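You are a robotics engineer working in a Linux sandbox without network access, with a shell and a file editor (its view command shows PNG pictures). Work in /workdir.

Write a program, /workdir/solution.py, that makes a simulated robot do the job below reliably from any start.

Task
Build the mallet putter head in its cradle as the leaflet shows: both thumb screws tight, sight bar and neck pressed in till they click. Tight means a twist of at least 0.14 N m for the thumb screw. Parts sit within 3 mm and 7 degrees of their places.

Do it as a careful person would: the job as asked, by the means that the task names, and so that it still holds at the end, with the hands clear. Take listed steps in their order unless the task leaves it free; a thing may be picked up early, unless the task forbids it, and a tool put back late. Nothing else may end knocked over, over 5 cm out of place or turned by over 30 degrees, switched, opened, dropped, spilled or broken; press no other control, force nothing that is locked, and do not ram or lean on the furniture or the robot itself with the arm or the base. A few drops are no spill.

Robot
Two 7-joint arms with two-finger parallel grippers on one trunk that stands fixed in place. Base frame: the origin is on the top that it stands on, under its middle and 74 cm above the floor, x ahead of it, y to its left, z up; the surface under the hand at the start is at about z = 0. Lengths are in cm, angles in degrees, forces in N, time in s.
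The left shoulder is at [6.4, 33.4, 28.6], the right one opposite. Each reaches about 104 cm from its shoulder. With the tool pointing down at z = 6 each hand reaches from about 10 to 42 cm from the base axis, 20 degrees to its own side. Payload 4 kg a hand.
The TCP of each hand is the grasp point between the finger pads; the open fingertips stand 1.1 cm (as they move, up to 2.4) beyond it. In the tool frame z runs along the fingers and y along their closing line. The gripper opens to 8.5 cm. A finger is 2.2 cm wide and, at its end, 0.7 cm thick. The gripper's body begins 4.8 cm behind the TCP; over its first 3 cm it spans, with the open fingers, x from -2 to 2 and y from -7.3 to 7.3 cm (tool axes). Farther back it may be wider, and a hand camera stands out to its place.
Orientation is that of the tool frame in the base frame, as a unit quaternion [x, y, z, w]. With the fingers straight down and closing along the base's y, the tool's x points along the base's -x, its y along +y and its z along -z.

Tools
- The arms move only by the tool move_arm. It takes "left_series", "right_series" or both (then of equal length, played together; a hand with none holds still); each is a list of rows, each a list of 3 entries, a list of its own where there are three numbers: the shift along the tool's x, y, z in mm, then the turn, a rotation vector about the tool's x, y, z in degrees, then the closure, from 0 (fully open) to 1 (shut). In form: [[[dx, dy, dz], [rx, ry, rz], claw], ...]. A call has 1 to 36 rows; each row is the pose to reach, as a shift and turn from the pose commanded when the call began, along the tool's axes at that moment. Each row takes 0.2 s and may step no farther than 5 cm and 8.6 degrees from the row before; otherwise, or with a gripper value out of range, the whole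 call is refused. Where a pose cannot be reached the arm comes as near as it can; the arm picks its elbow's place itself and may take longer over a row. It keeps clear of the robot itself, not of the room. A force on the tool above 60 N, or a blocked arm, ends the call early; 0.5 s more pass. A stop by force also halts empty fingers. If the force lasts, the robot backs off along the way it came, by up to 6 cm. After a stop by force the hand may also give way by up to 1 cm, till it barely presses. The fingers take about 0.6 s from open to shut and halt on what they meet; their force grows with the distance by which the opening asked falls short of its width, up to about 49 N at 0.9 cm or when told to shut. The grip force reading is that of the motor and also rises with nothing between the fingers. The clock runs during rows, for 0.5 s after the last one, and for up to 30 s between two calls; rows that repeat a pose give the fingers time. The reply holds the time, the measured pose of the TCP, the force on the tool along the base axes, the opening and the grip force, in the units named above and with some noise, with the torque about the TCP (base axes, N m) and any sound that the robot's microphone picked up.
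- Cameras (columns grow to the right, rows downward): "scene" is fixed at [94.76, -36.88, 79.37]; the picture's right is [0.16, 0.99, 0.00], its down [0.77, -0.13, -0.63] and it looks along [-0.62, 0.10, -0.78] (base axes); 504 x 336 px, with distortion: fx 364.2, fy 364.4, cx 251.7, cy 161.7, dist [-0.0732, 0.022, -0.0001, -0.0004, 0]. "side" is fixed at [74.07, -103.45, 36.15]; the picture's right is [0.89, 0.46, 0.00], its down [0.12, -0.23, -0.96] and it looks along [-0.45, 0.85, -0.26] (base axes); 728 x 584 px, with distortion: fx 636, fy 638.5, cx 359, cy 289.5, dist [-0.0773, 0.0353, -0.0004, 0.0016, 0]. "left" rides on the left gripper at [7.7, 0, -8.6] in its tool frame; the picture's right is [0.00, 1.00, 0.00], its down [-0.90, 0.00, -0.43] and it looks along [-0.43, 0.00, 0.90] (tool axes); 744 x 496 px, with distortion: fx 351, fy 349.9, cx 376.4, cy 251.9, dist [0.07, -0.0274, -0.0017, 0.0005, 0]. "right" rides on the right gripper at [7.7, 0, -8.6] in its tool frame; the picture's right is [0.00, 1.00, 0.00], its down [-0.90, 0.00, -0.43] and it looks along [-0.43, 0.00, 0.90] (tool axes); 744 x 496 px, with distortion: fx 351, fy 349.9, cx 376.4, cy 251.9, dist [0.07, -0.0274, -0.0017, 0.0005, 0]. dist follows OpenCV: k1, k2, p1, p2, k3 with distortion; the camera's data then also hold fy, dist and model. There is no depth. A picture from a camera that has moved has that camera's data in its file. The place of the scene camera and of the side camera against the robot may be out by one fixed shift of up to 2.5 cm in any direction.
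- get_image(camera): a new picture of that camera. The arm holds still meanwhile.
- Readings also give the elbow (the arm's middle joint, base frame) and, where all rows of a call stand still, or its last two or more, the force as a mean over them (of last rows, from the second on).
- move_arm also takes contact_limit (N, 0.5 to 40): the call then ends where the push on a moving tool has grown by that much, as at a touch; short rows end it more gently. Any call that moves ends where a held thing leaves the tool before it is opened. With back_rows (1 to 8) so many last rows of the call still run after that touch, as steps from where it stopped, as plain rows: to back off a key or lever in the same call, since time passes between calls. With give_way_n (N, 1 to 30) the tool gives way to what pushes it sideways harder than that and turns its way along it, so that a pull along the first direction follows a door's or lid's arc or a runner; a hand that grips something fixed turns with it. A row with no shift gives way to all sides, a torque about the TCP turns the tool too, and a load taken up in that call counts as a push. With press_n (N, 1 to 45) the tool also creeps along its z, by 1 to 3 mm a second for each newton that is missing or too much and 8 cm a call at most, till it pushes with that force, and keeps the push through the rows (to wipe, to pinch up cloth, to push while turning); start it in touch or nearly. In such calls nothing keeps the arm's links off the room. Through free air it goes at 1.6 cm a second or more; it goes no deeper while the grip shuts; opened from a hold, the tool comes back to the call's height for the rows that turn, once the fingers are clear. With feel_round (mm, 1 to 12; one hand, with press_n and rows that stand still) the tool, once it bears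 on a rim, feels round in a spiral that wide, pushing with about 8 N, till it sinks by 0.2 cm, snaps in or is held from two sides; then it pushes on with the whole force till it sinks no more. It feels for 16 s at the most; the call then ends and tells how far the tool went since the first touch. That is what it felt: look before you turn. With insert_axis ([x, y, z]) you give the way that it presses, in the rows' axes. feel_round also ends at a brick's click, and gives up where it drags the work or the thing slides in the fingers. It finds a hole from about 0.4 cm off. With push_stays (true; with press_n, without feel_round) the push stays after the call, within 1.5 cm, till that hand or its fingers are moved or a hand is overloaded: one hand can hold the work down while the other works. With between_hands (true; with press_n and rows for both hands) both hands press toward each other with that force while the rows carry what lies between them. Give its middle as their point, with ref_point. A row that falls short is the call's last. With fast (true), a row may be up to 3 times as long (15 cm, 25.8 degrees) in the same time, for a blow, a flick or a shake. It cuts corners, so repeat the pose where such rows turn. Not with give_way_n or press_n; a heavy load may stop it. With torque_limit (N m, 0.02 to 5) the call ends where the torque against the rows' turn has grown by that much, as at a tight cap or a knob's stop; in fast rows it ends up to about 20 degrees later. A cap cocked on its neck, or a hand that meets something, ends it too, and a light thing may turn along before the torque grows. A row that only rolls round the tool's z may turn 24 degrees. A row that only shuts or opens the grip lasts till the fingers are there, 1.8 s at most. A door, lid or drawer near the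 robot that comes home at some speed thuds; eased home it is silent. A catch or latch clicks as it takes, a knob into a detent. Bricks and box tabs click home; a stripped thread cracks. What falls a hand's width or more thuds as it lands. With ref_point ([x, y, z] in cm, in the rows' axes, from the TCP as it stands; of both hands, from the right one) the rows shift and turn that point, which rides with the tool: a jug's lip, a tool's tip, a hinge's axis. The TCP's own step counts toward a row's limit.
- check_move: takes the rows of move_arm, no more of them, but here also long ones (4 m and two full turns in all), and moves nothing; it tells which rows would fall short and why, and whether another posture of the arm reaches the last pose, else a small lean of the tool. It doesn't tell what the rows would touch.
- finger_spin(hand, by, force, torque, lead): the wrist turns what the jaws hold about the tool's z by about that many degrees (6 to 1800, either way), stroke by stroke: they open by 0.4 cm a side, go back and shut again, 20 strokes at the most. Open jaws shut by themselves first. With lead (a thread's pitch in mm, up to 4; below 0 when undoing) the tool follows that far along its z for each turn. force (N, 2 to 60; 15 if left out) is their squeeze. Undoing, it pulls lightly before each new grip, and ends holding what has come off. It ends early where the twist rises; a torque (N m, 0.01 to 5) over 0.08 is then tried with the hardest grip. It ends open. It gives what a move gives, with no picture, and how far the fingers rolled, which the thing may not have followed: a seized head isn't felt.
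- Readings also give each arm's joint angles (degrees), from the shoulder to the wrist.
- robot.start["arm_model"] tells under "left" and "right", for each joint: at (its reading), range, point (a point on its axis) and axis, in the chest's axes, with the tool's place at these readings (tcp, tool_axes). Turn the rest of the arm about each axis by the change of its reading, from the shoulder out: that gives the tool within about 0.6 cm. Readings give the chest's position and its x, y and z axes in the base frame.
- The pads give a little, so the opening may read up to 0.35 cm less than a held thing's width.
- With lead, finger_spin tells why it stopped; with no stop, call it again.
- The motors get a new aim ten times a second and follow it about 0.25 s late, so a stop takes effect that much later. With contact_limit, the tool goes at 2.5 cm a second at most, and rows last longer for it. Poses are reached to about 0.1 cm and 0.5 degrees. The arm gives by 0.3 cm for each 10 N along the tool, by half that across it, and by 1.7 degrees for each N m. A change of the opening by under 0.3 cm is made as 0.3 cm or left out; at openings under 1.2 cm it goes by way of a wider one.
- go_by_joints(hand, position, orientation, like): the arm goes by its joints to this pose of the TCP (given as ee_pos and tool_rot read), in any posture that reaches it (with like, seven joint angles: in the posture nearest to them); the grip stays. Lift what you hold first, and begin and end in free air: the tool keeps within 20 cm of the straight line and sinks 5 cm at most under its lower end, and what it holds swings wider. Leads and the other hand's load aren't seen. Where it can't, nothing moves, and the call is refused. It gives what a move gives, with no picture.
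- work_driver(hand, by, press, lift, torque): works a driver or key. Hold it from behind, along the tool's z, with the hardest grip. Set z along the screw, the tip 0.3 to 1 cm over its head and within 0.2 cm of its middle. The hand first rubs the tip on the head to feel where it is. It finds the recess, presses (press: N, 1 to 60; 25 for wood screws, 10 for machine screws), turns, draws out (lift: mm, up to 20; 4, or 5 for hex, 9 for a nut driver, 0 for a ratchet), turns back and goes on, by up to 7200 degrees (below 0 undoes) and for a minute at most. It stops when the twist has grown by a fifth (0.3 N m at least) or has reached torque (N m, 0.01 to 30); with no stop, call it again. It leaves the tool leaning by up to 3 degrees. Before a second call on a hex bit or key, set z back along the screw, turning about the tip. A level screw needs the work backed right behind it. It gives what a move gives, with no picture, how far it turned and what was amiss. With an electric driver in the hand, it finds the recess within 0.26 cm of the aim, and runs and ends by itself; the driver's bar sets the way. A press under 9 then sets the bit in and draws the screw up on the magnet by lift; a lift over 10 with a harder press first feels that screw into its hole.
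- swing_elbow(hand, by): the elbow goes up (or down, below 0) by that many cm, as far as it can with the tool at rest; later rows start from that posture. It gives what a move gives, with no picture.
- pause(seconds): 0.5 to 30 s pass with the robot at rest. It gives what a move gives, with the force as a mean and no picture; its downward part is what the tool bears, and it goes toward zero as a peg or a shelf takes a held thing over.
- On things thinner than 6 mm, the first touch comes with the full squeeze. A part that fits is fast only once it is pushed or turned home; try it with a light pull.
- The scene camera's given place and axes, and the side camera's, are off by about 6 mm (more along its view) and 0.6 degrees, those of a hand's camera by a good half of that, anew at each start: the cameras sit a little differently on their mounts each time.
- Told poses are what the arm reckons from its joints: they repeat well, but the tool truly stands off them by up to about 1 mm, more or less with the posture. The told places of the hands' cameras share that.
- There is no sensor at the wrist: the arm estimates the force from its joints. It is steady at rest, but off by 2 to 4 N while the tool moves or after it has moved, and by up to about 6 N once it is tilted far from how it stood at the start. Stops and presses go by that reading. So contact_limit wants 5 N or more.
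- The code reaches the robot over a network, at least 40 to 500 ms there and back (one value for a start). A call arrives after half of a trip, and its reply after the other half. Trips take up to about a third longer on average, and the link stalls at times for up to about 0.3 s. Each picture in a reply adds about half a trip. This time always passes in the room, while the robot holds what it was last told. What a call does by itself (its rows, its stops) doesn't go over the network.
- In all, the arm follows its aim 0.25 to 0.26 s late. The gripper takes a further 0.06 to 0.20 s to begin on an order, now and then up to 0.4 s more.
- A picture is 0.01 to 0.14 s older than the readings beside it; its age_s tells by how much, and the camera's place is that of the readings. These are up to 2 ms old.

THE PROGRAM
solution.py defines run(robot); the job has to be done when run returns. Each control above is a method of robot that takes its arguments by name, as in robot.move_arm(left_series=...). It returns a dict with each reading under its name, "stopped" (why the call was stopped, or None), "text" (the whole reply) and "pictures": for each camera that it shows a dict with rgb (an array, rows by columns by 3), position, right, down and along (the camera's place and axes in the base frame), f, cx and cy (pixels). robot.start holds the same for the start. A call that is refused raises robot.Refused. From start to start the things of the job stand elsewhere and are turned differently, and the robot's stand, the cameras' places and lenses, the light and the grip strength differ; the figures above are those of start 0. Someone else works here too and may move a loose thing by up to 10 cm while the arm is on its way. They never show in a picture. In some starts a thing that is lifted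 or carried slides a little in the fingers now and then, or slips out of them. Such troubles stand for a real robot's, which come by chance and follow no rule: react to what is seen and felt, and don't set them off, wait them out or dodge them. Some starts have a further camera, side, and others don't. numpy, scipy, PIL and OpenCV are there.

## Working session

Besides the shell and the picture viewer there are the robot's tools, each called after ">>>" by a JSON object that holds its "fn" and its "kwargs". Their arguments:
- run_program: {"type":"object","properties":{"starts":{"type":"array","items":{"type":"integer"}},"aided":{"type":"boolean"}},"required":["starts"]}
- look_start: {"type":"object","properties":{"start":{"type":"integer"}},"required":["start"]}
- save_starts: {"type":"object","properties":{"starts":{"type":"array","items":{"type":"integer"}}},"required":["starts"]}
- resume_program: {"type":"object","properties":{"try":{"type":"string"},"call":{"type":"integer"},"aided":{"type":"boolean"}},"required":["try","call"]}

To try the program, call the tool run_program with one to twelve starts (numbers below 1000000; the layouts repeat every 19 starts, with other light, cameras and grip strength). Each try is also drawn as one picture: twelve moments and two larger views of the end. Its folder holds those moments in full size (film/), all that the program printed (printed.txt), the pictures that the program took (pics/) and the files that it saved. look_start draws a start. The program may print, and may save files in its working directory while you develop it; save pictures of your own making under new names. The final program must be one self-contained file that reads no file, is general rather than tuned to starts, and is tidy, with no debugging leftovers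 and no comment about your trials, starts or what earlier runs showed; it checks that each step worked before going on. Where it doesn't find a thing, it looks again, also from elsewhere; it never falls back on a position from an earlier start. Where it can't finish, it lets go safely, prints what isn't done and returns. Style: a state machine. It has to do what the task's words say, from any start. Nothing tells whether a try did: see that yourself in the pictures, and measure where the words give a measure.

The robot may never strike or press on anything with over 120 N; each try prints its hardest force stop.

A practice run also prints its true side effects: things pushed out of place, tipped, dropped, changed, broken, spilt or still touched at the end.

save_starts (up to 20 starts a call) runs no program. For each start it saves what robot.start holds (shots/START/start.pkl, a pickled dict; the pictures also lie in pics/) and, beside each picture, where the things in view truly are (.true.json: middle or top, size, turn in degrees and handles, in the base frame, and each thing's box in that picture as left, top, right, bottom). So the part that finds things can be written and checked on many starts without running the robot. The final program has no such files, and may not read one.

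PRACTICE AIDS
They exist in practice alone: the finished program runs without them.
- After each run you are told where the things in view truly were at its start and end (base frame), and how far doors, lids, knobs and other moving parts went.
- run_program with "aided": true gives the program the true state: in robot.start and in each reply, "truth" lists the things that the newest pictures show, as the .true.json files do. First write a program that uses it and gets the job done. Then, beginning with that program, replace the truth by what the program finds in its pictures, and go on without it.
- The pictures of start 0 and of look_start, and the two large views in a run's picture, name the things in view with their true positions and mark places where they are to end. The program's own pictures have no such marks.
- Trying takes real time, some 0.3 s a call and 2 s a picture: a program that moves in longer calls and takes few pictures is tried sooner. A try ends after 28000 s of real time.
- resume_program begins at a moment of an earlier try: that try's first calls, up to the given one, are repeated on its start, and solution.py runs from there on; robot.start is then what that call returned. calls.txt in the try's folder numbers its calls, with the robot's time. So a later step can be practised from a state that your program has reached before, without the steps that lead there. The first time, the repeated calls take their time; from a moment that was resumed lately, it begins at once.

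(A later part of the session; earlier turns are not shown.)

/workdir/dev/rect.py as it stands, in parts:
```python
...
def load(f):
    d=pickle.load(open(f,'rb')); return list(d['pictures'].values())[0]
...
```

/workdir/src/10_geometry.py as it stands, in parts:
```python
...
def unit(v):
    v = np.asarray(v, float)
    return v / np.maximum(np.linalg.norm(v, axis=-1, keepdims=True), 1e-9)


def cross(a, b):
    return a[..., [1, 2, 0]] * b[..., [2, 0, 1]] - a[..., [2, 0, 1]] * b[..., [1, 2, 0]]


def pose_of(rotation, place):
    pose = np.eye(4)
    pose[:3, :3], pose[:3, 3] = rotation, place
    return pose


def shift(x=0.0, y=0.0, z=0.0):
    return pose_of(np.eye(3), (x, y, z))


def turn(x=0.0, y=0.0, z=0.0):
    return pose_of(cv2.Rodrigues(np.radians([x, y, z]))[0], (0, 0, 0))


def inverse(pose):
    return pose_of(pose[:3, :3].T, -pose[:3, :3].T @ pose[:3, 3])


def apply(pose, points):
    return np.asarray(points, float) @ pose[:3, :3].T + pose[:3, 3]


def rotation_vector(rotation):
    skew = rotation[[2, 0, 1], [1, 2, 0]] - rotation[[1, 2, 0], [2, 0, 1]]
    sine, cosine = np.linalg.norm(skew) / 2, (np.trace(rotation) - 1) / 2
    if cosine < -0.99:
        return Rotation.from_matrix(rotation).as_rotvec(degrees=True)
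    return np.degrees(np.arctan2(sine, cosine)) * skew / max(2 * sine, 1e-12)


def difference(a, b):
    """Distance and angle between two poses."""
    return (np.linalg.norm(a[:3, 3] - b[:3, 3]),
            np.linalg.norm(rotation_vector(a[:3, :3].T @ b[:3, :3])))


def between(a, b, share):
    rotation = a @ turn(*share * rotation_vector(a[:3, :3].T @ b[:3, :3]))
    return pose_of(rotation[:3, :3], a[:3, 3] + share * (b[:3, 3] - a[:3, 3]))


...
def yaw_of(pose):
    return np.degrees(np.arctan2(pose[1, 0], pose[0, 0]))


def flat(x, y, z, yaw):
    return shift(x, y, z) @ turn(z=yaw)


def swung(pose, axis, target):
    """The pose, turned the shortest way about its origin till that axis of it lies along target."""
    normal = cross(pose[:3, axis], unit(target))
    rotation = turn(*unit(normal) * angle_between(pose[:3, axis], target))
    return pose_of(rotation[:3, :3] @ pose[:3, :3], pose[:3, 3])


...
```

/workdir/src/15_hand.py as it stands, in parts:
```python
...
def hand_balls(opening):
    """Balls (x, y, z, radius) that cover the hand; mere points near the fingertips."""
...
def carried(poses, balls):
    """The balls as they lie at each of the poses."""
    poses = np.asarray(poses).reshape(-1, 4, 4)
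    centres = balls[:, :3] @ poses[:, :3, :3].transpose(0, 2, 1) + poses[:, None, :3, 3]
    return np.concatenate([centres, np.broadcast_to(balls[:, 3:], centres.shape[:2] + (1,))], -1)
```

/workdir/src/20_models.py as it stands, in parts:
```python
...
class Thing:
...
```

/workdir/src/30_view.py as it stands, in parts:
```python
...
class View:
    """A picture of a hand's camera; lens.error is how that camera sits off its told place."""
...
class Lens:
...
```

```bash
cd /workdir && cat > src/50_arm.py <<'E'


# ------------------------------------------------------------------------------------------------
# Arms
# ------------------------------------------------------------------------------------------------

ROW_SHIFT, ROW_TURN = 4.2, 7.6


def line(start, goal, step=ROW_SHIFT):
    """Poses from start (left out) straight to goal, a row apart."""
    distance, angle = difference(start, goal)
    count = int(max(distance / step, angle / ROW_TURN)) + 1
    return [between(start, goal, k / count) for k in range(1, count + 1)]


def raised(pose, by):
    return shift(z=by) @ pose


class Chain:
    """The kinematics of an arm."""

    def __init__(self, start, side):
        model = start["arm_model"][side]
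        chest = pose_of(np.array(start["chest axes"], float).T, start["chest position"])
        self.at, self.range = np.array(model["at"], float), np.array(model["range"], float)
        self.tool = chest @ pose_of(Rotation.from_matrix(np.array(model["tool_axes"]).T).as_matrix(),
                                    model["tcp"])
        points, axes = apply(chest, model["point"]), unit(np.array(model["axis"]) @ chest[:3, :3].T)
        self.base = np.array([points[0, 0], points[0, 1], 0.0])
        self.shoulder = np.array([points[0, 0], points[0, 1], points[1, 2]])
        self.lines = np.stack([np.c_[points, np.ones(7)], np.c_[axes, np.zeros(7)]], -1)
        self.twists = np.zeros((7, 4, 4))
        self.twists[:, :3, :3] = cross(np.eye(3)[None], axes[:, None])
        self.twists[:, :3, 3] = cross(points, axes)
        self.squares = self.twists @ self.twists

    def forward(self, joints):
        """The pose of the tool, and a point and the axis of each joint."""
        angles = np.radians(joints - self.at)[:, None, None]
        frames = np.eye(4) + np.sin(angles) * self.twists + (1 - np.cos(angles)) * self.squares
        for k in range(1, 7):
            frames[k] = frames[k - 1] @ frames[k]
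        lines = frames @ self.lines
        return frames[6] @ self.tool, lines[:, :3, 0], lines[:, :3, 1]

    def follow(self, joints, poses):
        """The joint angles along the poses, each reached by the least motion, as the arm does it.
        None if a pose is out of reach or a joint comes near its limit."""
        margin = np.array([5, 5, 5, 2.5, 6, 4, 6])
        low = np.minimum(self.range[:, 0] + margin, joints - 0.3)
        high = np.maximum(self.range[:, 1] - margin, joints + 0.3)
        track = []
        tool, points, axes = self.forward(joints)
        for pose in poses:
            for _ in range(12):
                error = np.concatenate([
                    pose[:3, 3] - tool[:3, 3],
                    30 * np.radians(rotation_vector(pose[:3, :3] @ tool[:3, :3].T))])
                if error @ error < 0.02:
                    break
                slopes = np.concatenate([cross(axes, tool[:3, 3] - points), 30 * axes], 1)
                step = np.degrees(slopes @ np.linalg.solve(slopes.T @ slopes + np.eye(6), error))
                joints = joints + step * min(1, 10 / np.abs(step).max())
                tool, points, axes = self.forward(joints)
            else:
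                return None
            if (joints < low).any() or (joints > high).any():
                return None
            track.append(joints)
        return track

    def link_balls(self, joints):
        """Balls that cover the base and the upper arm (the first 13), and the forearm."""
        points = self.forward(joints)[1]
        stations = ((self.base, self.shoulder, (4.9, 4.9, 4.9, 5.0, 5.6, 6.6)),
                    (self.shoulder, points[3], (7.2, 6.6, 5.6, 5.2, 5.2, 5.8, 6.6)),
                    (points[3], points[5], (6.6, 5.6, 5.0, 4.6, 4.8, 5.2)))
        return np.vstack([np.c_[np.linspace(a, b, len(radii)), radii] for a, b, radii in stations])

    def to_polar(self, tool):
        """Radius and azimuth of the wrist, height of the TCP, the tool's lean (two) and roll."""
        x, y, _ = apply(tool, (0, 0, -WRIST)) - self.base
        azimuth = np.degrees(np.arctan2(y, x))
        local = turn(z=-azimuth) @ tool
        plumb = swung(local, 2, -UP)
        lean = rotation_vector(local[:3, :3] @ plumb[:3, :3].T)
        return np.array([np.hypot(x, y), azimuth, tool[2, 3], lean[0], lean[1], yaw_of(plumb)])

    def from_polar(self, polar):
        radius, azimuth, height, lean_x, lean_y, roll = polar
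        tool = (shift(*self.base) @ turn(z=azimuth) @ shift(radius) @ turn(lean_x, lean_y)
                @ turn(z=roll) @ turn(x=180) @ shift(z=WRIST))
        tool[2, 3] = height
        return tool

    def sweep(self, start, goal, winding=0, bow=0.0):
        """Poses from start to goal round the arm's base, bowed in or out on the way."""
        start = self.to_polar(start)
        change = self.to_polar(goal) - start + (0, 0, 0, 0, 0, winding)

        def at(share):
            bowed = bow * np.sin(np.pi * share)
            return self.from_polar(start + share * change + (bowed, 0, 0, 0, 0, 0))

        marks = [at(k / 8) for k in range(9)]
        rates = np.array([difference(a, b) for a, b in zip(marks, marks[1:])])
        count = int(8 * (rates / (ROW_SHIFT, ROW_TURN)).max()) + 1
        return [at(k / count) for k in range(1, count)] + [goal]

    def strain(self, tools):
        """How awkward tool poses are with the elbow up; inf where they are out of reach."""
        offset = tools[:, :3, 3] - WRIST * tools[:, :3, 2] - self.shoulder
        span = np.linalg.norm(offset, axis=1)
        along = offset / span[:, None]
        above = unit(UP - along * along[:, 2:])
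        cosine = np.clip((31.4 ** 2 + span ** 2 - 42.1 ** 2) / (2 * 31.4 * span), -1, 1)[:, None]
        forearm = cosine * along - np.sqrt(1 - cosine ** 2) * above
        bend = np.degrees(np.arccos(np.clip((forearm * tools[:, :3, 2]).sum(1), -1, 1)))
        inwards = -(unit(offset[:, :2]) * unit(tools[:, :2, 0])).sum(1)
        strain = (np.clip(31 - span, 0, None) / 4 + np.clip(span - 65, 0, None) / 5
                  + np.clip(bend - 95, 0, None) / 10 + 3 * np.clip(inwards - 0.6, 0, None))
        return np.where((span > 25.3) & (span < 72.3) & (bend < 113), strain, np.inf)


class Arm:
    """An arm with its hand and camera.  Both arms share the newest readings."""

    def __init__(self, robot, side, readings):
        self.robot, self.side, self.readings = robot, side, readings
        self.chain, self.lens = Chain(robot.start, side), Lens()
        self.asked = FULL_OPENING
        self.parked = False

    def read(self, name):
        return np.array(self.readings[self.side + "_" + name], float)

    @property
    def tool(self):
        return pose_of(Rotation.from_quat(self.read("tool_rot")).as_matrix(), self.read("ee_pos"))

    @property
    def joints(self):
        return self.read("joint angles")

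    @property
    def opening(self):
        return float(np.clip(self.read("opening"), 0, FULL_OPENING))

    def balls(self):
        hand = carried(self.tool, hand_balls(round(self.opening, 1)))[0]
        return np.vstack([self.chain.link_balls(self.joints), hand[hand[:, 3] > 0]])

    def call(self, control, **arguments):
        reply = getattr(self.robot, control)(**arguments)
        self.readings.update(reply)
        return reply

    def rows(self, poses):
        back, claw = inverse(self.tool), float(1 - self.asked / FULL_OPENING)
        return [[(10 * step[:3, 3]).tolist(), rotation_vector(step[:3, :3]).tolist(), claw]
                for step in (back @ pose for pose in poses)]

    def move(self, poses, **options):
        """Runs through the poses; gives why the arm stopped early, or None."""
        poses = list(poses)
        while poses:
            start = self.tool
            poses[:1] = line(start, poses[0], 4.9)
            count = next((k for k, pose in enumerate(poses)
                          if k == 36 or difference(start, pose)[1] > 125), len(poses))
            series = {self.side + "_series": self.rows(poses[:count])}
            stopped = self.call("move_arm", **series, **options)["stopped"]
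            if stopped:
                return stopped
            poses = poses[count:]
        return None

    def settle(self, pose, tolerance=0.02):
        """Takes out what is left between the measured pose and the wanted one."""
        for _ in range(3):
            distance, angle = difference(self.tool, pose)
            if distance < tolerance and angle < 10 * tolerance:
                break
            self.move([pose])

    def set_opening(self, opening):
        self.asked = float(np.clip(opening, 0, FULL_OPENING))
        self.move([self.tool])

    def can_reach(self, poses):
        """Asks the robot, which also knows how near it may come to itself."""
        reply = self.robot.check_move(**{self.side + "_series": self.rows(poses)})
        return "fall short" not in reply["text"]

    def look(self):
        picture = self.robot.get_image(camera=self.side)["pictures"][self.side]
        return View(picture, self.lens, self.opening)
E
cat > src/55_scene.py <<'E'


# ------------------------------------------------------------------------------------------------
# Keeping clear of things
# ------------------------------------------------------------------------------------------------

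WORK_DEPTH = 38.0


def ball_gap(balls, others):
    """The least gap between balls (pose, ball, 4) and others (the same, or one set for all)."""
    others = others.reshape((-1,) + others.shape[-2:])
    squares = ((balls[..., :3] ** 2).sum(-1)[:, :, None] + (others[..., :3] ** 2).sum(-1)[:, None]
               - 2 * balls[..., :3] @ others[..., :3].transpose(0, 2, 1))
    gaps = np.sqrt(np.maximum(squares, 0)) - balls[:, :, None, 3] - others[:, None, :, 3]
    return gaps.min((1, 2))


class Scene:
    """The things on the table, as far as they are known."""

    def __init__(self):
        self.things = []

    def all(self, kind):
        return [thing for thing in self.things if thing.kind is kind]

    def first(self, kind):
        return next(iter(self.all(kind)), None)

    def gap(self, balls, ignore=()):
        """For each set of balls (pose, ball, 4), the least gap to the table and what is on it.
        Gaps over 2 count as 2; tall things and the wall behind the leaflet get a margin."""
        centres, radii = balls[..., :3].reshape(-1, 3), balls[..., 3].reshape(-1)
        gaps = np.minimum(centres[:, 2] - radii, 2.0)
        solids = [(thing.kind.solid, thing.pose, 1.5 if thing.kind is LEAFLET else 0.0)
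                  for thing in self.things if thing not in ignore]
        for solid, pose, margin in solids + [(POLE, np.eye(4), 0.7)]:
            corners = apply(pose, solid.corners)
            near = np.flatnonzero(centres[:, 2] - radii < corners[:, 2].max() + 2 + margin)
            for axis in (0, 1):
                reach = radii[near] + 2 + margin
                near = near[(centres[near, axis] + reach > corners[:, axis].min())
                            & (centres[near, axis] - reach < corners[:, axis].max())]
            if len(near):
                distance = solid.distance(apply(inverse(pose), centres[near]))
                gaps[near] = np.minimum(gaps[near], distance - radii[near] - margin)
        cradle = self.first(CRADLE)
        if cradle:
            gaps = np.minimum(gaps, WORK_DEPTH - apply(inverse(cradle.pose), centres)[:, 1] - radii)
        return gaps.reshape(balls.shape[:2]).min(1)


class Router:
    """Finds ways for an arm while the other one stands still."""

    def __init__(self, scene, arm, other_balls):
        self.scene, self.chain, self.other_balls = scene, arm.chain, other_balls

    def gaps(self, track, poses, balls, ignore):
        """At each pose, the gap round the hand (given as balls) and the gap round the arm."""
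        hand = carried(poses, balls)
        links = np.array([self.chain.link_balls(joints) for joints in track])
        arm = np.min([self.scene.gap(links[:, 7:], ignore),
                      ball_gap(np.concatenate([hand, links[:, 6:]], 1), self.other_balls) - 0.5,
                      ball_gap(hand, links[:, :13])], axis=0)
        return self.scene.gap(hand, ignore), arm

    def straight(self, joints, poses, ignore=()):
        """The joint angles at the end of a short way close to the work, or None."""
        track = self.chain.follow(joints, poses)
        if track is None or self.gaps(track, poses, HAND_BALLS, ignore)[1].min() < 0:
            return None
        return track[-1]

    def route(self, joints, start, goal, balls, ignore=(), floor=0.0):
        """A way through free air and the joint angles at its end, or None.  The balls cover the
        hand and its load; between the ends they keep above the floor."""
        lows = [(lambda at: (at[0, :, 2] - at[0, :, 3]).min())(carried(pose, balls))
                for pose in (start, goal)]
        roll = self.chain.to_polar(goal)[5] - self.chain.to_polar(start)[5]
        windings = [0] if abs(roll) < 100 else [0, -360 * np.sign(roll)]
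        shapes = ((0, 0), (5, 0), (0, -10), (11, 0), (5, 8), (11, -14), (31, 0), (31, -15))
        for (height, bow), winding in itertools.product(shapes, windings):
            top, end = (raised(pose, max(max(height, floor) - low, 0))
                        for pose, low in zip((start, goal), lows))
            poses = line(start, top) + self.chain.sweep(top, end, winding, bow) + line(end, goal)
            poses = [b for a, b in zip([start] + poses, poses) if not np.allclose(a, b)] or [goal]
            hand = self.scene.gap(carried([start] + poses, balls), ignore)
            if hand[1:].min() < min(1.0, hand[0] - 0.1, max(hand[-1] - 0.1, 0.2)):
                continue
            track = self.chain.follow(joints, poses)
            if track is not None:
                arm = self.gaps([joints] + track, [start] + poses, balls, ignore)[1]
                if arm[1:].min() >= min(0.0, arm[0] - 0.1) and arm[-1] >= 0:
                    return poses, track[-1]
        return None
E
cat > dev/hook.py <<'E'


# ---- dev hook: logs every call ----
import pickle as _pk, time as _tm, traceback as _tb
class Spy:
    def __init__(s, robot):
        s._r = robot; s.start = robot.start; s.Refused = robot.Refused; s.log = []; s.t0 = _tm.time(); s.wall = 0.
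    def __getattr__(s, name):
        def f(**kw):
            t = _tm.time(); r = getattr(s._r, name)(**kw); s.wall += _tm.time() - t
            s.log.append((name, kw, r))
            return r
        return f
    def dump(s):
        def enc(r):
            r = dict(r)
            if r.get('pictures'): r['pictures'] = {k: {**p, 'rgb': cv2.imencode('.png', np.asarray(p['rgb']))[1].tobytes()} for k, p in r['pictures'].items()}
            return r
        _pk.dump([('start', {}, enc(s.start))] + [(n, k, enc(r)) for n, k, r in s.log], open('log.pk', 'wb'))
        print('calls', len(s.log), 'real %.0f s, of which robot %.0f s' % (_tm.time() - s.t0, s.wall))
_run = run
def run(robot):
    spy = Spy(robot)
    try: _run(spy)
    except Exception: print(_tb.format_exc())
    finally: spy.dump()
E
cat > build.sh <<'E'
#!/bin/bash
# ./build.sh            final program; ./build.sh dev [extra files]  with logging hook
cd /workdir
if [ "$1" = dev ]; then shift; cat src/*.py "$@" dev/hook.py > solution.py; else cat src/*.py > solution.py; fi
python3 -m py_compile solution.py && wc -l solution.py; rm -rf __pycache__
E
chmod +x build.sh
cat >> dev/dv.py <<'E'
def loadlog(run):
    f=glob.glob(f'/workdir/runs/{run}*/log.pk')[0]; log=pickle.load(open(f,'rb'))
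    for n,k,r in log:
        for p in (r.get('pictures') or {}).values(): p['rgb']=cv2.imdecode(np.frombuffer(p['rgb'],np.uint8),-1)
    return log
class Fake:
    """kinematics-only robot"""
    class Refused(Exception): pass
    def __init__(s,start):
        s.start=start; s.ch={h:Chain(start,h) for h in('left','right')}; s.r={k:v for k,v in start.items() if k not in('pictures',)}; s.n=0
    def put(s,h,q):
        T=s.ch[h].forward(q)[0]; s.r[h+'_joint angles']=list(q); s.r[h+'_ee_pos']=list(T[:3,3]); s.r[h+'_tool_rot']=list(Rotation.from_matrix(T[:3,:3]).as_quat())
    def move_arm(s,left_series=None,right_series=None,**kw):
        s.n+=1; s.r['stopped']=None; s.r['text']=''
        for h,rows in(('left',left_series),('right',right_series)):
            if not rows: continue
            assert len(rows)<=36
            T=pose_of(Rotation.from_quat(s.r[h+'_tool_rot']).as_matrix(),s.r[h+'_ee_pos']); ps=[T@shift(*np.array(r[0])/10)@turn(*r[1]) for r in rows]
            for a,b in zip([T]+ps,ps):
                d,an=difference(a,b); assert d<=5 and an<=8.6,(d,an)
            rng=s.ch[h].range; s.ch[h].range=rng+[-2.4,2.4]
            tr=s.ch[h].follow(np.array(s.r[h+'_joint angles']),ps); s.ch[h].range=rng
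            if tr is None: s.r['stopped']='blocked'; print('FAKE: blocked'); continue
            s.put(h,tr[-1]); s.r[h+'_ee_pos']=list(ps[-1][:3,3]); s.r[h+'_tool_rot']=list(Rotation.from_matrix(ps[-1][:3,:3]).as_quat())
            s.r[h+'_opening']=8.5*(1-rows[-1][2]); s.r['time']+=.2*len(rows)+.8
        return dict(s.r)
    def check_move(s,**kw): return {'text':'every row is in reach'}
    def swing_elbow(s,hand,by):
        ch=s.ch[hand]; q=np.array(s.r[hand+'_joint angles']); T=ch.forward(q)[0]
        for k in range(300):
            t,p,a=ch.forward(q); J=np.c_[cross(a,t[:3,3]-p),30*a].T; n=np.linalg.svd(J)[2][-1]
            dz=cross(a[:3],p[3]-p[:3])[:,2]@n[:3]
            if abs(dz)<.15: break
            tr=ch.follow(q+np.sign(dz*by)*n*1.5,[T])
            if tr is None or (np.abs(tr[0][[0,2,4,6]])>169).any(): break
            q=tr[0]; s.r['time']+=.04
        s.r[hand+'_joint angles']=list(q); s.r[hand+'_elbow']=list(ch.forward(q)[1][3]); return dict(s.r)
    def get_image(s,camera):
        T=pose_of(Rotation.from_quat(s.r[camera+'_tool_rot']).as_matrix(),s.r[camera+'_ee_pos'])@MOUNT; s.r['time']+=.3
        return {'pictures':{camera:{**s.start['pictures'][camera],'position':T[:3,3],'right':T[:3,0],'down':T[:3,1],'along':T[:3,2]}}}
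def start_of(s): return pickle.load(open(f'/workdir/shots/{s}/start.pkl','rb'))
E
cat > dev/e4.py <<'E'


def run(robot):
    readings = dict(robot.start); arms = [Arm(robot, s, readings) for s in ('left', 'right')]
    scene = Scene()
    def go(arm, polar, floor=28):
        other = arms[1 - arms.index(arm)]; goal = arm.chain.from_polar(np.array(polar, float))
        way = Router(scene, arm, other.balls()).route(arm.joints, arm.tool, goal, hand_balls(8.5), floor=floor)
        if way is None: print('no way', arm.side, polar); return False
        t = readings['time']; st = arm.move(way[0])
        print(arm.side, polar, 'rows', len(way[0]), 't %.1f' % (readings['time'] - t), st, 'err', np.round(difference(arm.tool, goal), 2), 'q', np.round(arm.joints), 'dq', np.round(arm.joints - way[1]))
        return True
    def swing(arm):
        t = readings['time']; r = arm.call('swing_elbow', hand=arm.side, by=30); print('  swing %.1f s' % (readings['time'] - t), np.round(arm.joints), r['stopped'], r['text'][:150].replace('\n', ' ') if arm.side == 'left' else '')
    for arm in arms: arm.move(line(arm.tool, raised(arm.tool, max(32 - arm.tool[2, 3], 0.1))))
    L, R = arms
    for arm, s in ((L, -1), (R, 1)):
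        q = arm.chain.to_polar(arm.tool); sg = np.sign(q[5])
        go(arm, (31, s * 25 if arm is L else 0, 31, 0, 0, sg * 100)); swing(arm)
    for arm, s in ((R, 1), (L, -1)):
        sg = np.sign(arm.chain.to_polar(arm.tool)[5])
        if arm is L: go(R, (31, -80, 31, 0, 0, 0))
        for pol in (((36, 42 * s, 30, 0, 0, 0),) if arm is L else ()) + ((34, 25 * s, 30, 0, -20, 0), (34, -5 * s, 30, 0, 0, 60 * s)) + (((34, -35 * s, 30, 0, -20, 0), (48, 0, 30, 0, -20, 0)) if arm is R else ()):
            if go(arm, pol): arm.look()
        swing(arm)
E
cat > dev/t2.py <<'E'
import sys; sys.path.insert(0,'/workdir/dev')
from dv import *
exec(open('/workdir/dev/e4.py').read())
for s in (0,3):
    t=time.time(); f=Fake(start_of(s)); run(f); print(f.r['time'],time.time()-t)
E
python3 dev/t2.py
```

```text
left (31, -25, 31, 0, 0, np.float64(-100.0)) rows 8 t 2.4 None err [0. 0.] q [ 37.   1.  12. 105.  -0.  74. 101.] dq [-0.  0.  0.  0.  0.  0.  0.]
  swing 0.0 s [ 37.   1.  12. 105.  -0.  74. 101.] None 
right (31, 0, 31, 0, 0, np.float64(-100.0)) rows 11 t 3.0 None err [0. 0.] q [ 45.  -0.  46. 106.   0.  74. -99.] dq [ 0.  0.  0. -0. -0.  0.  0.]
  swing 0.0 s [ 45.  -0.  46. 106.   0.  74. -99.] None 
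right (34, 25, 30, 0, -20, 0) rows 17 t 5.0 None err [0. 0.] q [ 52.   6.  30. 106.  -5.  49.   5.] dq [ 0. -0. -0.  0.  0. -0. -0.]
right (34, -5, 30, 0, 0, 60) rows 6 t 2.3 None err [0. 0.] q [ 30.   6.  39. 103.  -4.  73.  65.] dq [-0.  0. -0. -0. -0.  0.  0.]
right (34, -35, 30, 0, -20, 0) rows 13 t 3.7 None err [0. 0.] q [ 17.   9.  60. 106. -13.  50.  13.] dq [-0.  0. -0.  0. -0.  0.  0.]
right (48, 0, 30, 0, -20, 0) rows 10 t 3.1 None err [0. 0.] q [ 26.  28.  42.  81. -25.  59.  19.] dq [-0.  0. -0. -0.  0.  0.  0.]
  swing 1.7 s [ 3. 25.  5. 80. -3. 56.  3.] None 
right (31, -80, 31, 0, 0, 0) rows 20 t 4.8 None err [0. 0.] q [-42.   0.  38. 106.  -0.  74.   1.] dq [-0.  0.  0. -0. -0.  0.  0.]
left (36, -42, 30, 0, 0, 0) rows 11 t 3.0 None err [0. 0.] q [50.  8.  9. 99. -1. 73.  2.] dq [ 0. -0.  0.  0.  0. -0. -0.]
left (34, -25, 30, 0, -20, 0) rows 4 t 1.9 None err [0. 0.] q [ 40.   6.  17. 105.  -3.  49.   3.] dq [-0.  0.  0.  0. -0.  0.  0.]
left (34, 5, 30, 0, 0, -60) rows 6 t 2.3 None err [0. 0.] q [ 19.   5.  27. 103.  -3.  72.  64.] dq [-0. -0.  0.  0.  0.  0.  0.]
  swing 0.3 s [ 19.   5.  27. 103.  -3.  72.  64.] None 
35.45999999999997 0.15511608123779297
left (31, -25, 31, 0, 0, np.float64(-100.0)) rows 8 t 2.4 None err [0. 0.] q [  9.   2. -16. 105.   0.  74. 100.] dq [-0. -0. -0.  0.  0. -0.  0.]
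  swing 0.0 s [  9.   2. -16. 105.   0.  74. 100.] None 
right (31, 0, 31, 0, 0, np.float64(-100.0)) rows 11 t 3.0 None err [0. 0.] q [ 41.   0.  42. 106.   0.  74. -99.] dq [ 0. -0. -0.  0.  0. -0. -0.]
  swing 0.0 s [ 41.   0.  42. 106.   0.  74. -99.] None 
right (34, 25, 30, 0, -20, 0) rows 17 t 5.0 None err [0. 0.] q [ 48.   6.  26. 105.  -5.  49.   5.] dq [ 0. -0.  0.  0. -0.  0.  0.]
right (34, -5, 30, 0, 0, 60) rows 6 t 2.3 None err [0. 0.] q [ 27.   5.  36. 103.  -3.  73.  65.] dq [-0.  0.  0. -0. -0.  0.  0.]
right (34, -35, 30, 0, -20, 0) rows 13 t 3.7 None err [0. 0.] q [ 14.   8.  56. 106. -11.  50.  12.] dq [ 0. -0.  0.  0.  0. -0.  0.]
right (48, 0, 30, 0, -20, 0) rows 10 t 3.1 None err [0. 0.] q [ 24.  27.  38.  81. -23.  59.  17.] dq [ 0.  0.  0.  0. -0. -0. -0.]
  swing 1.5 s [ 3. 25.  5. 80. -3. 56.  2.] None 
right (31, -80, 31, 0, 0, 0) rows 20 t 4.8 None err [0. 0.] q [-42.   0.  38. 106.  -0.  74.   1.] dq [-0.  0.  0. -0. -0.  0.  0.]
left (36, -42, 30, 0, 0, 0) rows 11 t 3.0 None err [0. 0.] q [ 26.   9. -18.  99.   3.  73.  -3.] dq [-0.  0.  0. -0.  0.  0. -0.]
left (34, -25, 30, 0, -20, 0) rows 4 t 1.9 None err [0. 0.] q [ 16.   7. -10. 104.   2.  49.  -2.] dq [ 0.  0. -0. -0.  0. -0. -0.]
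left (34, 5, 30, 0, 0, -60) rows 6 t 2.3 None err [0. 0.] q [ -6.   6.  -1. 102.   0.  72.  60.] dq [ 0. -0. -0.  0. -0.  0. -0.]
  swing 0.3 s [ -6.   6.  -1. 102.   0.  72.  60.] None 
35.339999999999975 0.14122390747070312
```

```bash
cd /workdir && python3 - <<'E'
s=open('dev/e4.py').read()
i=s.index('    for arm in arms: arm.move(line(')
s=s[:i]+'''    lf = [t for t in robot.start.get('truth', []) if t['name'] == 'leaflet']
    if lf:
        t = lf[0]; yaw = -90 if t['yaw'] < -68 else -45
        scene.things += [Thing(LEAFLET, flat(*t['centre'][:2], 0, t['yaw'])), Thing(CRADLE, flat(*t['centre'][:2], 0, yaw) @ shift(y=-23))]
    for arm in arms: arm.move(line(arm.tool, raised(arm.tool, max(31 - arm.tool[2, 3], 0.1))))
    L, R = arms
    for arm, s in ((L, -1), (R, 1)):
        if go(arm, (31, s * 25, 31, 0, 0, 0)): arm.look()
    for arm, s in ((R, 1), (L, -1)):
        for pols in (((33, -25 * s, 30, 0, -12, 0), (30, -5 * s, 30, 0, 0, -40 * s), (28, 10 * s, 30, 0, 0, -70 * s)), ((44, 12 * s, 30, 0, -22, 0), (34, 35 * s, 30, 0, -22, 0))):
            for pol in pols:
                if go(arm, pol): arm.look(); break
        swing(arm); go(arm, (31, -60, 31, 0, 0, 0)) if arm is R else 0
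'''
open('dev/e4.py','w').write(s)
E
./build.sh dev dev/e4.py
```

```text
940 solution.py
```

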